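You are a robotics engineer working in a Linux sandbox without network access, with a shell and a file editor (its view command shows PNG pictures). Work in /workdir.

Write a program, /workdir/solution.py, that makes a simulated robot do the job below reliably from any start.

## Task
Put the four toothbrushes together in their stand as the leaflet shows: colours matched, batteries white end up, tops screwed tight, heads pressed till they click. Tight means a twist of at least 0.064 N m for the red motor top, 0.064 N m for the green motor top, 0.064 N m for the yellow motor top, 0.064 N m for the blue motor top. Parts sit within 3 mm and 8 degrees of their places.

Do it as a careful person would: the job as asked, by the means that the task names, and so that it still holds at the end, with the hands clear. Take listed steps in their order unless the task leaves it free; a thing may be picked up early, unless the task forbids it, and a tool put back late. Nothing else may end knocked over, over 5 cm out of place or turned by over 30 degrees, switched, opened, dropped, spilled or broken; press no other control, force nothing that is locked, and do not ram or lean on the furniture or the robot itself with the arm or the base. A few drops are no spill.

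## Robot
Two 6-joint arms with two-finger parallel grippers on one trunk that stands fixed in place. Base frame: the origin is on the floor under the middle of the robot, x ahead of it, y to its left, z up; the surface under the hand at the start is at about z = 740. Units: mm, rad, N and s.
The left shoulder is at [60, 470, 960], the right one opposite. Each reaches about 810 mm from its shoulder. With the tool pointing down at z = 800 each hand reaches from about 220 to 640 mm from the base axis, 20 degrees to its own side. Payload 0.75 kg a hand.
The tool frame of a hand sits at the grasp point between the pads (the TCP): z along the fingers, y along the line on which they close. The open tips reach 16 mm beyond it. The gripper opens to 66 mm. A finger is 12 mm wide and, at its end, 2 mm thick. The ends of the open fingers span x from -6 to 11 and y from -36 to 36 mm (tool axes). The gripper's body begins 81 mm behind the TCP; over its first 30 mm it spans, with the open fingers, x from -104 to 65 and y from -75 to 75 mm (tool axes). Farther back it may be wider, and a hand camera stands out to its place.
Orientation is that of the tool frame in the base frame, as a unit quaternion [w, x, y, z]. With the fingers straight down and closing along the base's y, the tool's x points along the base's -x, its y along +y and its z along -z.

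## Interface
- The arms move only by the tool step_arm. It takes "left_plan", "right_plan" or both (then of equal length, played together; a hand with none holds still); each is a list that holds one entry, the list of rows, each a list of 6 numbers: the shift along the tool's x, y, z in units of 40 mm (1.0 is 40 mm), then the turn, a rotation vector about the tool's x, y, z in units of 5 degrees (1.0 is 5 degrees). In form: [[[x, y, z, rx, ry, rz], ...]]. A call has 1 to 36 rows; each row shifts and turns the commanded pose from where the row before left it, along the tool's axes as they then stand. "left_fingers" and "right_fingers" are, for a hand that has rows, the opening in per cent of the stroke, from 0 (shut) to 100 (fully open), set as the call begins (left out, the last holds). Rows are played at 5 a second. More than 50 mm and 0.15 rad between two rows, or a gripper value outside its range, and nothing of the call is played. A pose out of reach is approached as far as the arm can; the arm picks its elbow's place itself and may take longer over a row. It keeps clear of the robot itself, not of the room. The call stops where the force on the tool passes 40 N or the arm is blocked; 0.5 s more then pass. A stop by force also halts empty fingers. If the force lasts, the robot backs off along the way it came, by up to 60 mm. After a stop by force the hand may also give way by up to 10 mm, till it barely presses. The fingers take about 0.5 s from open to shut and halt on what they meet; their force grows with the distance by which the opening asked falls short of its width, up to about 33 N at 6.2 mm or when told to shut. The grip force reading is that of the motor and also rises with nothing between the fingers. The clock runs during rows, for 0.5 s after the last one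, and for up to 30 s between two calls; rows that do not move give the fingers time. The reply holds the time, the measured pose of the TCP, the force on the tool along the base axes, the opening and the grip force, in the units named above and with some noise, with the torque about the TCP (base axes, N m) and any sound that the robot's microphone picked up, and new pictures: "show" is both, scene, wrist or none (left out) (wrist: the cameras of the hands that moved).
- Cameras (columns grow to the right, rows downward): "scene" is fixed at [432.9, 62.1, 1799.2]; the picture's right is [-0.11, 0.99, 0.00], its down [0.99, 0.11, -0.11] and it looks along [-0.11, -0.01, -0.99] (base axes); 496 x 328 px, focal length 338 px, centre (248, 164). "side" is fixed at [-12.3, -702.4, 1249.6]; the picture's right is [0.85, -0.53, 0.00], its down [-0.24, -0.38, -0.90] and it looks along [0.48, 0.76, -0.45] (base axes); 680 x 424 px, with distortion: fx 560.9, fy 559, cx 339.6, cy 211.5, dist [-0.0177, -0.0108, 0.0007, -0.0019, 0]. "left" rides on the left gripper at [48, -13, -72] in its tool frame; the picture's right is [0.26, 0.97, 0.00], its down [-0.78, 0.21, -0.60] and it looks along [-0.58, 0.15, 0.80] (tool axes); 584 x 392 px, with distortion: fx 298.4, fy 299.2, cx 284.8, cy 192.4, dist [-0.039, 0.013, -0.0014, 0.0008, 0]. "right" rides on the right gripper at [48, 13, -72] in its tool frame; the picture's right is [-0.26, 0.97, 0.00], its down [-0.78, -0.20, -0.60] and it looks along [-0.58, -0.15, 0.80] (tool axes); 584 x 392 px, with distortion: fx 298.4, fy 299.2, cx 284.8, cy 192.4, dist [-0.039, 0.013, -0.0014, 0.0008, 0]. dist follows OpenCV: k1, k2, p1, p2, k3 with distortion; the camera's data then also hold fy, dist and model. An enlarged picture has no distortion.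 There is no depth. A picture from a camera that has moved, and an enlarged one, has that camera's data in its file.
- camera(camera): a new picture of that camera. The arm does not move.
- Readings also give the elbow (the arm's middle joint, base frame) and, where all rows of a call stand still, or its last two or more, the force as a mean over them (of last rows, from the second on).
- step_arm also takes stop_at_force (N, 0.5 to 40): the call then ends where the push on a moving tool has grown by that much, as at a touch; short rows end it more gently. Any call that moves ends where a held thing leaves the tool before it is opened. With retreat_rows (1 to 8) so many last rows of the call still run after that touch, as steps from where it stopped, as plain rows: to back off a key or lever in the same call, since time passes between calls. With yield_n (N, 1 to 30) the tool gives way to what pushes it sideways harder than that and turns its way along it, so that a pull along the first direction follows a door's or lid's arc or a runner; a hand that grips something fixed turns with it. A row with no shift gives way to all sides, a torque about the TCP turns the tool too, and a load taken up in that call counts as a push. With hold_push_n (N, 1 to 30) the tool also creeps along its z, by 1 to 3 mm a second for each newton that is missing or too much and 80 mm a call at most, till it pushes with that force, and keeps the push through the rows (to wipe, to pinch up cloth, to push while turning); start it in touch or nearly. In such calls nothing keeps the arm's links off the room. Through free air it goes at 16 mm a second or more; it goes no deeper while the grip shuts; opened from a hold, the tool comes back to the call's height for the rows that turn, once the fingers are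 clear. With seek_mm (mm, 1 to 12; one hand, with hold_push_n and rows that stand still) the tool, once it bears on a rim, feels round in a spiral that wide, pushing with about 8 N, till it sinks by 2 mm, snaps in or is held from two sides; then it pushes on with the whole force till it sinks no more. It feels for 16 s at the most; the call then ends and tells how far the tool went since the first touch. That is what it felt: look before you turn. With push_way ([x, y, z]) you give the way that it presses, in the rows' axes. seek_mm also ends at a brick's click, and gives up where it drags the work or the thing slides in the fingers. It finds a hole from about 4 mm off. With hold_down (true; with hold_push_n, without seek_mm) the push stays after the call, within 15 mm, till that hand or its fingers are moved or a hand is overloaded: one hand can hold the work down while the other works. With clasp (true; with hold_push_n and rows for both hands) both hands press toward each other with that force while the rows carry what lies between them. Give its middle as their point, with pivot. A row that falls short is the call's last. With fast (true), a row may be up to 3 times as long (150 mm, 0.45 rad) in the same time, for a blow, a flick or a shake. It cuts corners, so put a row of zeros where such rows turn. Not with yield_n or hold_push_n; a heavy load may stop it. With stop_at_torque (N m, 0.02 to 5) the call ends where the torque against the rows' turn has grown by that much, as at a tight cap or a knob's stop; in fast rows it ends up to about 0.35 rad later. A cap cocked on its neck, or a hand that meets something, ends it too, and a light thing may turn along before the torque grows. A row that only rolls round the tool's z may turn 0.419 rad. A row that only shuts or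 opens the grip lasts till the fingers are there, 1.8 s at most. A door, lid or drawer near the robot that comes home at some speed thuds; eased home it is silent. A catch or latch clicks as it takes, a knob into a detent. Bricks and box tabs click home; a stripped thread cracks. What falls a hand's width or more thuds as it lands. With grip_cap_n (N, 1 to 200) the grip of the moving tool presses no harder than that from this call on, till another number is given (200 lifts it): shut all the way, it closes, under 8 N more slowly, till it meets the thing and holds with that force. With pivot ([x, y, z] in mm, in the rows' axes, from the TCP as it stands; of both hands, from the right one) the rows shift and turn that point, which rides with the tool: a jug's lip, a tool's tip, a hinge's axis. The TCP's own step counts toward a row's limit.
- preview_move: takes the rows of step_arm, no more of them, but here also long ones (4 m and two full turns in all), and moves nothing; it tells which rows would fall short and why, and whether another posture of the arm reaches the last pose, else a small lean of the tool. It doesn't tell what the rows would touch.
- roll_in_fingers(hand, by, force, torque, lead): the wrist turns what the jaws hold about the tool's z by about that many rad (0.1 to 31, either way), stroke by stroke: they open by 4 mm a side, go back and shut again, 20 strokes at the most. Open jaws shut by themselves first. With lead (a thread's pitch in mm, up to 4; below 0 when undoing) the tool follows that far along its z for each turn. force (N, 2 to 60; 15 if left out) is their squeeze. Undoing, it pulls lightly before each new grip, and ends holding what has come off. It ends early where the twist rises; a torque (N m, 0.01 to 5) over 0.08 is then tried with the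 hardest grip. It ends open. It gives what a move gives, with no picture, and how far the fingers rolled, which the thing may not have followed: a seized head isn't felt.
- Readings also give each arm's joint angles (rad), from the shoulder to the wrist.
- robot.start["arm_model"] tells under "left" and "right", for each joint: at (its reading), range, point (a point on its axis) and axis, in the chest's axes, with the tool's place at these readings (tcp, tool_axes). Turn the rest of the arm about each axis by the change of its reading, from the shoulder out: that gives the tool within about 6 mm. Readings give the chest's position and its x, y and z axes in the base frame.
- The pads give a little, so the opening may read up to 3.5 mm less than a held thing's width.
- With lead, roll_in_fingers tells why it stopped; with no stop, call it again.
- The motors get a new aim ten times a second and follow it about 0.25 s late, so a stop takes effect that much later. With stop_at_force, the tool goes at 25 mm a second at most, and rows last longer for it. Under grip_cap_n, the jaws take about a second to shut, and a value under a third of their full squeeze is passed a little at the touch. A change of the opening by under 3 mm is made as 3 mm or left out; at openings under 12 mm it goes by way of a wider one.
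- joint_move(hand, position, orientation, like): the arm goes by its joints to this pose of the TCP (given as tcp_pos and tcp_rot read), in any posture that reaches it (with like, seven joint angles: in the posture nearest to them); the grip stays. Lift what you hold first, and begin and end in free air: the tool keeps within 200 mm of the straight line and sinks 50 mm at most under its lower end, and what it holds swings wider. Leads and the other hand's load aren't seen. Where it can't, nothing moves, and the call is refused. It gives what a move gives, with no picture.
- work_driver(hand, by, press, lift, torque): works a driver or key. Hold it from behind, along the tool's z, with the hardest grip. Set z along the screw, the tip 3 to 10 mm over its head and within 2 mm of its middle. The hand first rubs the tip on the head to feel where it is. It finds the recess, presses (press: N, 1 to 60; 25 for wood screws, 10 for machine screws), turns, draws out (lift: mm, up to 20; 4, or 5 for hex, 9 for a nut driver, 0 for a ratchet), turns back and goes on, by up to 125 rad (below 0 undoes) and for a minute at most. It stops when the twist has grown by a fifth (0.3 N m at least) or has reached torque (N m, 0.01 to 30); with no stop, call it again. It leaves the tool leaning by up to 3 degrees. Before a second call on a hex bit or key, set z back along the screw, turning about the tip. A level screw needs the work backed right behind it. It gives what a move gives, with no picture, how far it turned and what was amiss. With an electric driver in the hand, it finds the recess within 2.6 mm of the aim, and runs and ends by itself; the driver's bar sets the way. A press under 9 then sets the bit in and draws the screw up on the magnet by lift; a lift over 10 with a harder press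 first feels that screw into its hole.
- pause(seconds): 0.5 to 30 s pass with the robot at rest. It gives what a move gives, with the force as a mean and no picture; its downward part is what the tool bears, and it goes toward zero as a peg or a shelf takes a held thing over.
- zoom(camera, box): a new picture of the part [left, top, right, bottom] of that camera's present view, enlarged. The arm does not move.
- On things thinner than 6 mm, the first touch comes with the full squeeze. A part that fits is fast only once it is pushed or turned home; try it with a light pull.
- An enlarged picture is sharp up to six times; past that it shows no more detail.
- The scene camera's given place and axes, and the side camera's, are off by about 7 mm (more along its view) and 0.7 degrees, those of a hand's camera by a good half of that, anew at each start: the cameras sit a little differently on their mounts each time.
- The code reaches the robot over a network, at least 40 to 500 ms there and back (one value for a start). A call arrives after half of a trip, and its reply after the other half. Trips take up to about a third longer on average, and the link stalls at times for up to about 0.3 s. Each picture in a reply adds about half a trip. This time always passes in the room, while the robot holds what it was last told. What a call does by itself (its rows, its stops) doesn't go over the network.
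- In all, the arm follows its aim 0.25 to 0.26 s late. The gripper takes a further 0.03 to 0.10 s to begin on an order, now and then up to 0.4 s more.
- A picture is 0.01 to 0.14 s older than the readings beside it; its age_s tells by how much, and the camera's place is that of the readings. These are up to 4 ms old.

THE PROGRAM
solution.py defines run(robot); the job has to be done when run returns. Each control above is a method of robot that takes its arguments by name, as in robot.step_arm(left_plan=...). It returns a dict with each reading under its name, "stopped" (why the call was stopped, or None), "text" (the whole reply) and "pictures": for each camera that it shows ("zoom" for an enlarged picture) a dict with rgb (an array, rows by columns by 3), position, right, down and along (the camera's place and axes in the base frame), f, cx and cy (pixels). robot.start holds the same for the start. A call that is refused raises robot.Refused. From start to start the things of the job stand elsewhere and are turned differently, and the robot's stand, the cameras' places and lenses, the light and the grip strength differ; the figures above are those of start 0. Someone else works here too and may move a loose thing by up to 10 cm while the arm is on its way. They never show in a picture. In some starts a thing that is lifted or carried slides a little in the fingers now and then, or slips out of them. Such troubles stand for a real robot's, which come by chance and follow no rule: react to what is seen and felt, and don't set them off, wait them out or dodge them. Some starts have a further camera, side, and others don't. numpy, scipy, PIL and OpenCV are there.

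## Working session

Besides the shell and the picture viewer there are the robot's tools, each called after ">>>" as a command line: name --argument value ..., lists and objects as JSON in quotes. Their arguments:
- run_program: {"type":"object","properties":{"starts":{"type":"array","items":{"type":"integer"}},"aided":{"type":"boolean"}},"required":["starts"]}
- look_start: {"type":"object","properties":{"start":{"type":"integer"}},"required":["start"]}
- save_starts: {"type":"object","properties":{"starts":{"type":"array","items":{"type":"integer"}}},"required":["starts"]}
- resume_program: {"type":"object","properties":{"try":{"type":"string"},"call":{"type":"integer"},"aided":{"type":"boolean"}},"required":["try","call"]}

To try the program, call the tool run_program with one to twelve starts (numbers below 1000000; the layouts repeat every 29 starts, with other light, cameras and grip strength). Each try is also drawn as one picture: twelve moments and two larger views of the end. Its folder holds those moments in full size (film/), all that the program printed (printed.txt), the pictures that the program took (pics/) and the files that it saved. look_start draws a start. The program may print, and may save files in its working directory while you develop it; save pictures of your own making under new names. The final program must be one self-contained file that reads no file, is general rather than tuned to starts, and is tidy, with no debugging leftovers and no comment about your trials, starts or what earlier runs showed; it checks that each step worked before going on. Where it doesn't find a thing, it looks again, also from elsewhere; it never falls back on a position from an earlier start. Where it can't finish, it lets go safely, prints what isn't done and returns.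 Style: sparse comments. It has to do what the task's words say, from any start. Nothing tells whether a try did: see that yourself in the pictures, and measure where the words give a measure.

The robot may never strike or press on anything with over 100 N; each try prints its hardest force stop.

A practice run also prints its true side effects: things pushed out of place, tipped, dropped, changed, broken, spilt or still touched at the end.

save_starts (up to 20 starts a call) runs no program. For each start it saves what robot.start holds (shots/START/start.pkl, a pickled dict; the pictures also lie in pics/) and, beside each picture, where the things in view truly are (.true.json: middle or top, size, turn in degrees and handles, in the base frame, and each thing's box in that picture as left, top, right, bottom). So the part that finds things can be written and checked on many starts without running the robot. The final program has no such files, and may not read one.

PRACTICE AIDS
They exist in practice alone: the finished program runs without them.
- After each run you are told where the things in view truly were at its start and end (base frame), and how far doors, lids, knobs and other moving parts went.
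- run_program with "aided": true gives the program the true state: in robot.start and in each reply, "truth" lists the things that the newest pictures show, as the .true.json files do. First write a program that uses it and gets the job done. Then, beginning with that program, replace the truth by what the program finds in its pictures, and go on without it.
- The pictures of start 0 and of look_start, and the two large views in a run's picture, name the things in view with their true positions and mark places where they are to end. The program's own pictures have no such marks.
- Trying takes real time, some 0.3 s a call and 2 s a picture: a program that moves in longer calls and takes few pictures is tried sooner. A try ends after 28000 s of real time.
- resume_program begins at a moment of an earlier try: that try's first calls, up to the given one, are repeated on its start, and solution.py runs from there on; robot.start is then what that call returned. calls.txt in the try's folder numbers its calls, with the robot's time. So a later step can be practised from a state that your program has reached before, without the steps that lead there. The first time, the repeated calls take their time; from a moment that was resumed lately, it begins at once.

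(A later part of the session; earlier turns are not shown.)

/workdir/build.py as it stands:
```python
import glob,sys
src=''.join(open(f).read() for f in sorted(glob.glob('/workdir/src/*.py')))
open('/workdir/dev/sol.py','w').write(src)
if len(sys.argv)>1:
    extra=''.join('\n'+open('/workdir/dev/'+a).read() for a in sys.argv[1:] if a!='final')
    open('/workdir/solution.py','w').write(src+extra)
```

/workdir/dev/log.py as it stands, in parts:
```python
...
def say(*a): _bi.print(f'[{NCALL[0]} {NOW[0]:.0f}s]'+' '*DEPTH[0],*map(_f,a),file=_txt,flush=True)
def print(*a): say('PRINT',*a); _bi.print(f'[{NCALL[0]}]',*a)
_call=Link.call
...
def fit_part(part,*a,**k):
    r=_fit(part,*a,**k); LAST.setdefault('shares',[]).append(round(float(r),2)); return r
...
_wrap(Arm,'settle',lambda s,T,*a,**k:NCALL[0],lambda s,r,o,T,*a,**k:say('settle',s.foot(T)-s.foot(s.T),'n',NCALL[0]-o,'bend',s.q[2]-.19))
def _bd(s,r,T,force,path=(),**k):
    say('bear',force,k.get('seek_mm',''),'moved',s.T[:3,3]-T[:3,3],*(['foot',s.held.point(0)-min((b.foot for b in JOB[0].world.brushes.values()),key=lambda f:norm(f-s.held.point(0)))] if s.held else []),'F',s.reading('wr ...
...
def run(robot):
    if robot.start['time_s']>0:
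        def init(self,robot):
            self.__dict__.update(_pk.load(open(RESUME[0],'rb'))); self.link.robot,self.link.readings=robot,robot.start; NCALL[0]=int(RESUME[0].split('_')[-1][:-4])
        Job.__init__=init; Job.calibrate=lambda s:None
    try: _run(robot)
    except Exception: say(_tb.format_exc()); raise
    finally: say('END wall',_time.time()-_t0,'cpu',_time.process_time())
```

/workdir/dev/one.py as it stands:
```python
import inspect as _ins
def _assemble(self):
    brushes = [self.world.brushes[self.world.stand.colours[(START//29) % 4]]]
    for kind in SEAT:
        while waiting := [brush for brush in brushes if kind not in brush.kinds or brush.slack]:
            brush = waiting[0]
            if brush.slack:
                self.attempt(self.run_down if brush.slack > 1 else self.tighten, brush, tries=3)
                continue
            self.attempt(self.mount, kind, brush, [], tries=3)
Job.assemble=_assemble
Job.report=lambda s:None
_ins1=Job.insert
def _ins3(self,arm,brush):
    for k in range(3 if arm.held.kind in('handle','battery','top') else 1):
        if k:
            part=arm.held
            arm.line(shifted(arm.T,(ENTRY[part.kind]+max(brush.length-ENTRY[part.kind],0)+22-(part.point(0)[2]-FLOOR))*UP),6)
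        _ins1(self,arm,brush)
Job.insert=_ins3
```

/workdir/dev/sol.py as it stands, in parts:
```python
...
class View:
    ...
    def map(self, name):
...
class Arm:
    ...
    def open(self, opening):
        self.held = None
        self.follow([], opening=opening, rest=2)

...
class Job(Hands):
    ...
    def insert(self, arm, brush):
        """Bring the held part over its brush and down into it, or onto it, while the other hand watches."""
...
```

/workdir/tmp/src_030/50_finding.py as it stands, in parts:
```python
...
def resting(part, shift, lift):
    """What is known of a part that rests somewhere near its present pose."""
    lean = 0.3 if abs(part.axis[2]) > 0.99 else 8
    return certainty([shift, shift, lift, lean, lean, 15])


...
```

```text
    ~~~~~~~~^^^^^^^^^^^^^^^^^^^^^^^^^^^^^^^^^^^^^^^^^^^^^^^^^^^^^^^^^^^^^^^^
  File "solution.py", line 978, in draw
    self.bear_down(2.5, [self.q] * 2 + list(path), rest)
    ~~~~~~~~~~~~~~^^^^^^^^^^^^^^^^^^^^^^^^^^^^^^^^^^^^^^
  File "solution.py", line 2121, in g
    if after: after(self,r,s,*a,**k)
              ~~~~~^^^^^^^^^^^^^^^^^
TypeError: _bd() takes from 4 to 5 positional arguments but 6 were given

start 42: the program crashed; ended at 201 s after 67 calls; force stops 0; side effects: tb handle yellow is still touched; picture: runs/031_start42/film.png
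truly, at the start (base frame, mm): red brush handle middle [529.0, 361.0, 790.0], turned -64.0 degrees; purple battery middle [399.0, 337.0, 775.0], turned 176.0 degrees; red name ring middle [292.0, 203.0, 744.0], turned 20.0 degrees; green brush handle middle [455.0, 318.0, 790.0], turned 22.0 degrees; purple battery middle [356.0, 261.0, 775.0], turned 57.0 degrees; green name ring middle [294.0, -10.0, 748.0], turned -90.0 degrees; yellow brush handle middle [473.0, -182.0, 790.0], turned 50.0 degrees; purple battery middle [297.0, 115.0, 765.0], turned 74.0 degrees; yellow name ring middle [332.0, -64.0, 754.0], turned 85.0 degrees; blue brush handle middle [560.0, -249.0, 780.0], turned 146.0 degrees; purple battery middle [309.0, -222.0, 775.0], turned -166.0 degrees; blue name ring middle [423.0, -226.0, 754.0], turned 90.0 degrees; red motor top middle [592.0, 378.0, 753.0], turned 118.0 degrees; white brush head middle [513.0, 233.0, 784.0], turned -90.0 degrees; green motor top middle [600.0, 308.0, 753.0], turned 33.0 degrees; white brush head middle [513.0, 293.0, 784.0], turned -90.0 degrees
truly, at the end (base frame, mm): red brush handle middle [529.0, 361.0, 790.0], turned -64.0 degrees; purple battery middle [399.0, 337.0, 775.0], turned 176.0 degrees; red name ring middle [292.0, 203.0, 744.0], turned 20.0 degrees; green brush handle middle [455.0, 318.0, 790.0], turned 22.0 degrees; purple battery middle [356.0, 261.0, 775.0], turned 57.0 degrees; green name ring middle [294.0, -10.0, 748.0], turned -90.0 degrees; yellow brush handle middle [434.0, 28.0, 798.0], turned 107.0 degrees; purple battery middle [297.0, 115.0, 765.0], turned 74.0 degrees; yellow name ring middle [332.0, -64.0, 754.0], turned 85.0 degrees; blue brush handle middle [560.0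, -249.0, 780.0], turned 146.0 degrees; purple battery middle [309.0, -222.0, 775.0], turned -166.0 degrees; blue name ring middle [423.0, -226.0, 754.0], turned 90.0 degrees; red motor top middle [592.0, 378.0, 753.0], turned 118.0 degrees; white brush head middle [513.0, 233.0, 784.0], turned -90.0 degrees; green motor top middle [600.0, 308.0, 753.0], turned 33.0 degrees; white brush head middle [513.0, 293.0, 784.0], turned -90.0 degrees
Traceback (most recent call last):
  File "solution.py", line 2182, in run
    try: _run(robot)
         ~~~~^^^^^^^
  File "solution.py", line 2076, in run
    job.assemble()
    ~~~~~~~~~~~~^^
  File "solution.py", line 2195, in _assemble
    self.attempt(self.mount, kind, brush, [], tries=3)
    ~~~~~~~~~~~~^^^^^^^^^^^^^^^^^^^^^^^^^^^^^^^^^^^^^^
  File "solution.py", line 2035, in attempt
    return step(*arguments)
  File "solution.py", line 2118, in g
    try: r=f(self,*a,**k)
           ~^^^^^^^^^^^^^
  File "solution.py", line 2016, in mount
    spy = self.arms[0] if brush.newcomer else self.place(self.choose(kind, brush), brush, avoid)
                                              ~~~~~~~~~~^^^^^^^^^^^^^^^^^^^^^^^^^^^^^^^^^^^^^^^^
  File "solution.py", line 2000, in place
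    self.insert(arm, brush)
    ~~~~~~~~~~~^^^^^^^^^^^^
  File "solution.py", line 2204, in _ins3
    _ins1(self,arm,brush)
    ~~~~~^^^^^^^^^^^^^^^^
  File "solution.py", line 2118, in g
    try: r=f(self,*a,**k)
           ~^^^^^^^^^^^^^
  File "solution.py", line 1872, in insert
    arm.draw([over(-1, beyond, lean), over(-1, beyond / 2), over(-1)], fall)
    ~~~~~~~~^^^^^^^^^^^^^^^^^^^^^^^^^^^^^^^^^^^^^^^^^^^^^^^^^^^^^^^^^^^^^^^^
  File "solution.py", line 978, in draw
    self.bear_down(2.5, [self.q] * 2 + list(path), rest)
    ~~~~~~~~~~~~~~^^^^^^^^^^^^^^^^^^^^^^^^^^^^^^^^^^^^^^
  File "solution.py", line 2121, in g
    if after: after(self,r,s,*a,**k)
              ~~~~~^^^^^^^^^^^^^^^^^
TypeError: _bd() takes from 4 to 5 positional arguments but 6 were given

start 74: the program crashed; ended at 289 s after 101 calls; force stops 0; side effects: tb handle green is still touched; picture: runs/031_start74/film.png
truly, at the start (base frame, mm): red brush handle middle [638.0, 249.0, 780.0], turned -129.0 degrees; purple battery middle [382.0, 266.0, 775.0], turned 53.0 degrees; red name ring middle [375.0, 323.0, 754.0], turned -61.0 degrees; green brush handle middle [509.0, 388.0, 753.0], turned -177.0 degrees; purple battery middle [378.0, 54.0, 775.0], turned -104.0 degrees; green name ring middle [417.0, 244.0, 754.0], turned -1.0 degrees; yellow brush handle middle [513.0, -306.0, 790.0], turned 3.0 degrees; purple battery middle [469.0, -260.0, 775.0], turned 128.0 degrees; yellow name ring middle [399.0, -183.0, 754.0], turned 8.0 degrees; blue brush handle middle [572.0, -297.0, 790.0], turned -115.0 degrees; purple battery middle [343.0, -230.0, 765.0], turned -147.0 degrees; blue name ring middle [342.0, 70.0, 744.0], turned 26.0 degrees; red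 motor top middle [558.0, 346.0, 759.0], turned 159.0 degrees; white brush head middle [563.0, 183.0, 784.0], turned -90.0 degrees; green motor top middle [662.0, 332.0, 753.0], turned 58.0 degrees; white brush head middle [563.0, 243.0, 784.0], turned -90.0 degrees
truly, at the end (base frame, mm): red brush handle middle [638.0, 249.0, 780.0], turned -129.0 degrees; purple battery middle [382.0, 266.0, 775.0], turned 53.0 degrees; red name ring middle [375.0, 323.0, 754.0], turned -61.0 degrees; green brush handle middle [483.0, 39.0, 798.0], turned 121.0 degrees; purple battery middle [378.0, 54.0, 775.0], turned -104.0 degrees; green name ring middle [417.0, 244.0, 754.0], turned -1.0 degrees; yellow brush handle middle [513.0, -306.0, 790.0], turned 3.0 degrees; purple battery middle [469.0, -260.0, 775.0], turned 128.0 degrees; yellow name ring middle [399.0, -183.0, 754.0], turned 8.0 degrees; blue brush handle middle [572.0, -297.0, 790.0], turned -115.0 degrees; purple battery middle [343.0, -230.0, 765.0], turned -147.0 degrees; blue name ring middle [342.0, 70.0, 744.0], turned 26.0 degrees; red motor top middle [559.0, 346.0, 758.0], turned 156.0 degrees; white brush head middle [564.0, 183.0, 784.0], turned -90.0 degrees; green motor top middle [662.0, 332.0, 753.0], turned 58.0 degrees; white brush head middle [564.0, 243.0, 784.0], turned -90.0 degrees
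[53] Trying again: stopped in row 4 (left hand): the held thing left the tool; the commanded pose is now the measured one.
Traceback (most recent call last):
  File "solution.py", line 2182, in run
    try: _run(robot)
         ~~~~^^^^^^^
  File "solution.py", line 2076, in run
    job.assemble()
    ~~~~~~~~~~~~^^
  File "solution.py", line 2195, in _assemble
    self.attempt(self.mount, kind, brush, [], tries=3)
    ~~~~~~~~~~~~^^^^^^^^^^^^^^^^^^^^^^^^^^^^^^^^^^^^^^
  File "solution.py", line 2035, in attempt
    return step(*arguments)
  File "solution.py", line 2118, in g
    try: r=f(self,*a,**k)
           ~^^^^^^^^^^^^^
  File "solution.py", line 2016, in mount
    spy = self.arms[0] if brush.newcomer else self.place(self.choose(kind, brush), brush, avoid)
                                              ~~~~~~~~~~^^^^^^^^^^^^^^^^^^^^^^^^^^^^^^^^^^^^^^^^
  File "solution.py", line 2000, in place
    self.insert(arm, brush)
    ~~~~~~~~~~~^^^^^^^^^^^^
  File "solution.py", line 2204, in _ins3
    _ins1(self,arm,brush)
    ~~~~~^^^^^^^^^^^^^^^^
  File "solution.py", line 2118, in g
    try: r=f(self,*a,**k)
           ~^^^^^^^^^^^^^
  File "solution.py", line 1872, in insert
    arm.draw([over(-1, beyond, lean), over(-1, beyond / 2), over(-1)], fall)
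    ~~~~~~~~^^^^^^^^^^^^^^^^^^^^^^^^^^^^^^^^^^^^^^^^^^^^^^^^^^^^^^^^^^^^^^^^
  File "solution.py", line 978, in draw
    self.bear_down(2.5, [self.q] * 2 + list(path), rest)
    ~~~~~~~~~~~~~~^^^^^^^^^^^^^^^^^^^^^^^^^^^^^^^^^^^^^^
  File "solution.py", line 2121, in g
    if after: after(self,r,s,*a,**k)
              ~~~~~^^^^^^^^^^^^^^^^^
TypeError: _bd() takes from 4 to 5 positional arguments but 6 were given

start 112: the program crashed; ended at 176 s after 65 calls; force stops 0; side effects: tb handle red is still touched; picture: runs/031_start112/film.png
truly, at the start (base frame, mm): red brush handle middle [505.0, 243.0, 790.0], turned -90.0 degrees; purple battery middle [373.0, -14.0, 775.0], turned 134.0 degrees; red name ring middle [404.0, 117.0, 754.0], turned -65.0 degrees; green brush handle middle [505.0, 303.0, 790.0], turned -90.0 degrees; purple battery middle [345.0, 151.0, 765.0], turned -39.0 degrees; green name ring middle [447.0, 316.0, 754.0], turned -131.0 degrees; yellow brush handle middle [505.0, -227.0, 790.0], turned -90.0 degrees; purple battery middle [327.0, -188.0, 747.0], turned 90.0 degrees; yellow name ring middle [369.0, -331.0, 748.0], turned 7.0 degrees; blue brush handle middle [641.0, -329.0, 753.0], turned -95.0 degrees; purple battery middle [327.0, -274.0, 747.0], turned 90.0 degrees; blue name ring middle [398.0, -78.0, 754.0], turned 32.0 degrees; red motor top middle [635.0, 270.0, 753.0], turned -85.0 degrees; white brush head middle [563.0, 183.0, 784.0], turned -90.0 degrees; green motor top middle [505.0, 183.0, 790.0], turned -90.0 degrees; white brush head middle [563.0, 243.0, 784.0], turned -90.0 degrees
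truly, at the end (base frame, mm): red brush handle middle [484.0, 100.0, 798.0], turned 173.0 degrees; purple battery middle [373.0, -14.0, 775.0], turned 134.0 degrees; red name ring middle [404.0, 117.0, 754.0], turned -65.0 degrees; green brush handle middle [505.0, 303.0, 790.0], turned -90.0 degrees; purple battery middle [345.0, 151.0, 765.0], turned -39.0 degrees; green name ring middle [447.0, 316.0, 754.0], turned -131.0 degrees; yellow brush handle middle [505.0, -227.0, 790.0], turned -90.0 degrees; purple battery middle [327.0, -188.0, 747.0], turned 90.0 degrees; yellow name ring middle [369.0, -331.0, 748.0], turned 7.0 degrees; blue brush handle middle [641.0, -329.0, 753.0], turned -95.0 degrees; purple battery middle [327.0, -274.0, 747.0], turned 90.0 degrees; blue name ring middle [398.0, -78.0, 754.0], turned 32.0 degrees; red motor top middle [635.0, 270.0, 753.0], turned -85.0 degrees; white brush head middle [563.0, 183.0, 784.0], turned -90.0 degrees; green motor top middle [505.0, 183.0, 790.0], turned -90.0 degrees; white brush head middle [563.0, 243.0, 784.0], turned -90.0 degrees
Traceback (most recent call last):
  File "solution.py", line 2182, in run
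    try: _run(robot)
         ~~~~^^^^^^^
  File "solution.py", line 2076, in run
    job.assemble()
    ~~~~~~~~~~~~^^
  File "solution.py", line 2195, in _assemble
    self.attempt(self.mount, kind, brush, [], tries=3)
    ~~~~~~~~~~~~^^^^^^^^^^^^^^^^^^^^^^^^^^^^^^^^^^^^^^
  File "solution.py", line 2035, in attempt
    return step(*arguments)
  File "solution.py", line 2118, in g
    try: r=f(self,*a,**k)
           ~^^^^^^^^^^^^^
  File "solution.py", line 2016, in mount
    spy = self.arms[0] if brush.newcomer else self.place(self.choose(kind, brush), brush, avoid)
                                              ~~~~~~~~~~^^^^^^^^^^^^^^^^^^^^^^^^^^^^^^^^^^^^^^^^
  File "solution.py", line 2000, in place
    self.insert(arm, brush)
    ~~~~~~~~~~~^^^^^^^^^^^^
  File "solution.py", line 2204, in _ins3
    _ins1(self,arm,brush)
    ~~~~~^^^^^^^^^^^^^^^^
  File "solution.py", line 2118, in g
    try: r=f(self,*a,**k)
           ~^^^^^^^^^^^^^
  File "solution.py", line 1872, in insert
    arm.draw([over(-1, beyond, lean), over(-1, beyond / 2), over(-1)], fall)
    ~~~~~~~~^^^^^^^^^^^^^^^^^^^^^^^^^^^^^^^^^^^^^^^^^^^^^^^^^^^^^^^^^^^^^^^^
  File "solution.py", line 978, in draw
    self.bear_down(2.5, [self.q] * 2 + list(path), rest)
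    ~~~~~~~~~~~~~~^^^^^^^^^^^^^^^^^^^^^^^^^^^^^^^^^^^^^^
  File "solution.py", line 2121, in g
    if after: after(self,r,s,*a,**k)
              ~~~~~^^^^^^^^^^^^^^^^^
TypeError: _bd() takes from 4 to 5 positional arguments but 6 were given
```

```bash
cd /workdir && python3 - <<'E'
s=open('dev/log.py').read()
def rep(a,b):
    global s
    assert a in s, a
    s=s.replace(a,b)
rep("def _bd(s,r,T,force,path=(),**k):","def _bd(s,r,T,force,path=(),rest=0,**k):")
rep("        if after: after(self,r,s,*a,**k)\n","        try: after and after(self,r,s,*a,**k)\n        except Exception: say('LOGBUG',name,_tb.format_exc()[-300:])\n")
rep("    except Exception: say(_tb.format_exc()); raise\n","    except Exception as e: say(_tb.format_exc()); _bi.print('CRASH',repr(e)[:100])\n")
rep("def print(*a): say('PRINT',*a); _bi.print(f'[{NCALL[0]}]',*a)","def print(*a): say('PRINT',*a); _bi.print(f'[{NCALL[0]}]',' '.join(map(str,a)).replace('Trying again: ','')[:60])")
open('dev/log.py','w').write(s)
E
sed -n '/^def search/,/^def /p' src/50_finding.py; grep -h -E "draw way|bear" runs/031*/log.txt | head -20
```

```text
def search(kind, colour, views, spots, stand, others, known=()):
    """The part that the views show best at one of the spots, or None."""
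    evidence = Evidence(views, [stand, *others, *known])
    best, tried = (None, 0.1), []
    for score, odds, T in guesses(Part(kind, colour, np.eye(4)), evidence, spots, stand):
        part = Part(kind, colour, T)
        if len(tried) == (6 if kind != 'ring' else 10) or np.sqrt(score * odds) < best[1]:
            break
        if any(norm(part.middle - p) < 12 and part.axis @ a > 0.85 for p, a in tried):
            continue
        tried.append((part.middle, part.axis))
        sharp = [view.f / norm(view.eye - part.middle) * view.shows(view.project(part.hull())).mean() ** 2
                 for view in views]
        clear = [views[k] for k in np.argsort(sharp)[::-1][:4] if sharp[k] > 0.1]
        share = fit_part(part, clear, resting(part, 5, 2), (5, 3, 2, 1.2), others)
        if np.sqrt(score * odds) * share > best[1]:
            best = (part, np.sqrt(score * odds) * share)
    return best[0]


def slides(arm, views, others):
[55 179s]   draw way [ 0.7 -0.7  0. ] lean 7.00
    self.bear_down(2.5, [self.q] * 2 + list(path), rest)
[55 174s]   draw way [ 0.7 -0.7  0. ] lean 7.00
    self.bear_down(2.5, [self.q] * 2 + list(path), rest)
[57 164s]   draw way [-0.7 -0.7  0. ] lean 7.00
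    self.bear_down(2.5, [self.q] * 2 + list(path), rest)
[56 170s]   draw way [ 0.7 -0.7  0. ] lean 7.00
    self.bear_down(2.5, [self.q] * 2 + list(path), rest)
[60 195s]   draw way [ 0.7 -0.7  0. ] lean 7.00
    self.bear_down(2.5, [self.q] * 2 + list(path), rest)
[59 164s]   draw way [ 0.7 -0.7  0. ] lean 7.00
    self.bear_down(2.5, [self.q] * 2 + list(path), rest)
[58 185s]   draw way [ 0.7 -0.7  0. ] lean 7.00
    self.bear_down(2.5, [self.q] * 2 + list(path), rest)
[55 163s]   draw way [0.7 0.7 0. ] lean 7.00
    self.bear_down(2.5, [self.q] * 2 + list(path), rest)
[91 274s]   draw way [-0.3 -1.   0. ] lean 7.00
    self.bear_down(2.5, [self.q] * 2 + list(path), rest)
[56 174s]   draw way [-0.7 -0.7  0. ] lean 7.00
    self.bear_down(2.5, [self.q] * 2 + list(path), rest)
```

```bash
cd /workdir && python3 - <<'E'
import sys; sys.path.insert(0,'tmp')
from ed import *
rep('src/50_finding.py',"        share = fit_part(part, clear, resting(part, 5, 2), (5, 3, 2, 1.2), others)\n","        share = fit_part(part, clear, resting(part, 5, 2), (5, 3, 2, 1.2), others) if clear else 0\n")
E
cat tmp/ed.py; grep -n "if clear else" src/*.py; python3 build.py log.py one.py
```

```text
def sub(f,a,b,new):
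    f='/workdir/'+f; s=open(f).read(); i=s.index(a); j=s.index(b,i) if b else len(s); open(f,'w').write(s[:i]+new+s[j:])
def rep(f,a,b):
    f='/workdir/'+f; s=open(f).read(); assert s.count(a)==1,(f,a,s.count(a)); open(f,'w').write(s.replace(a,b))
src/50_finding.py:162:        share = fit_part(part, clear, resting(part, 5, 2), (5, 3, 2, 1.2), others) if clear else 0
```

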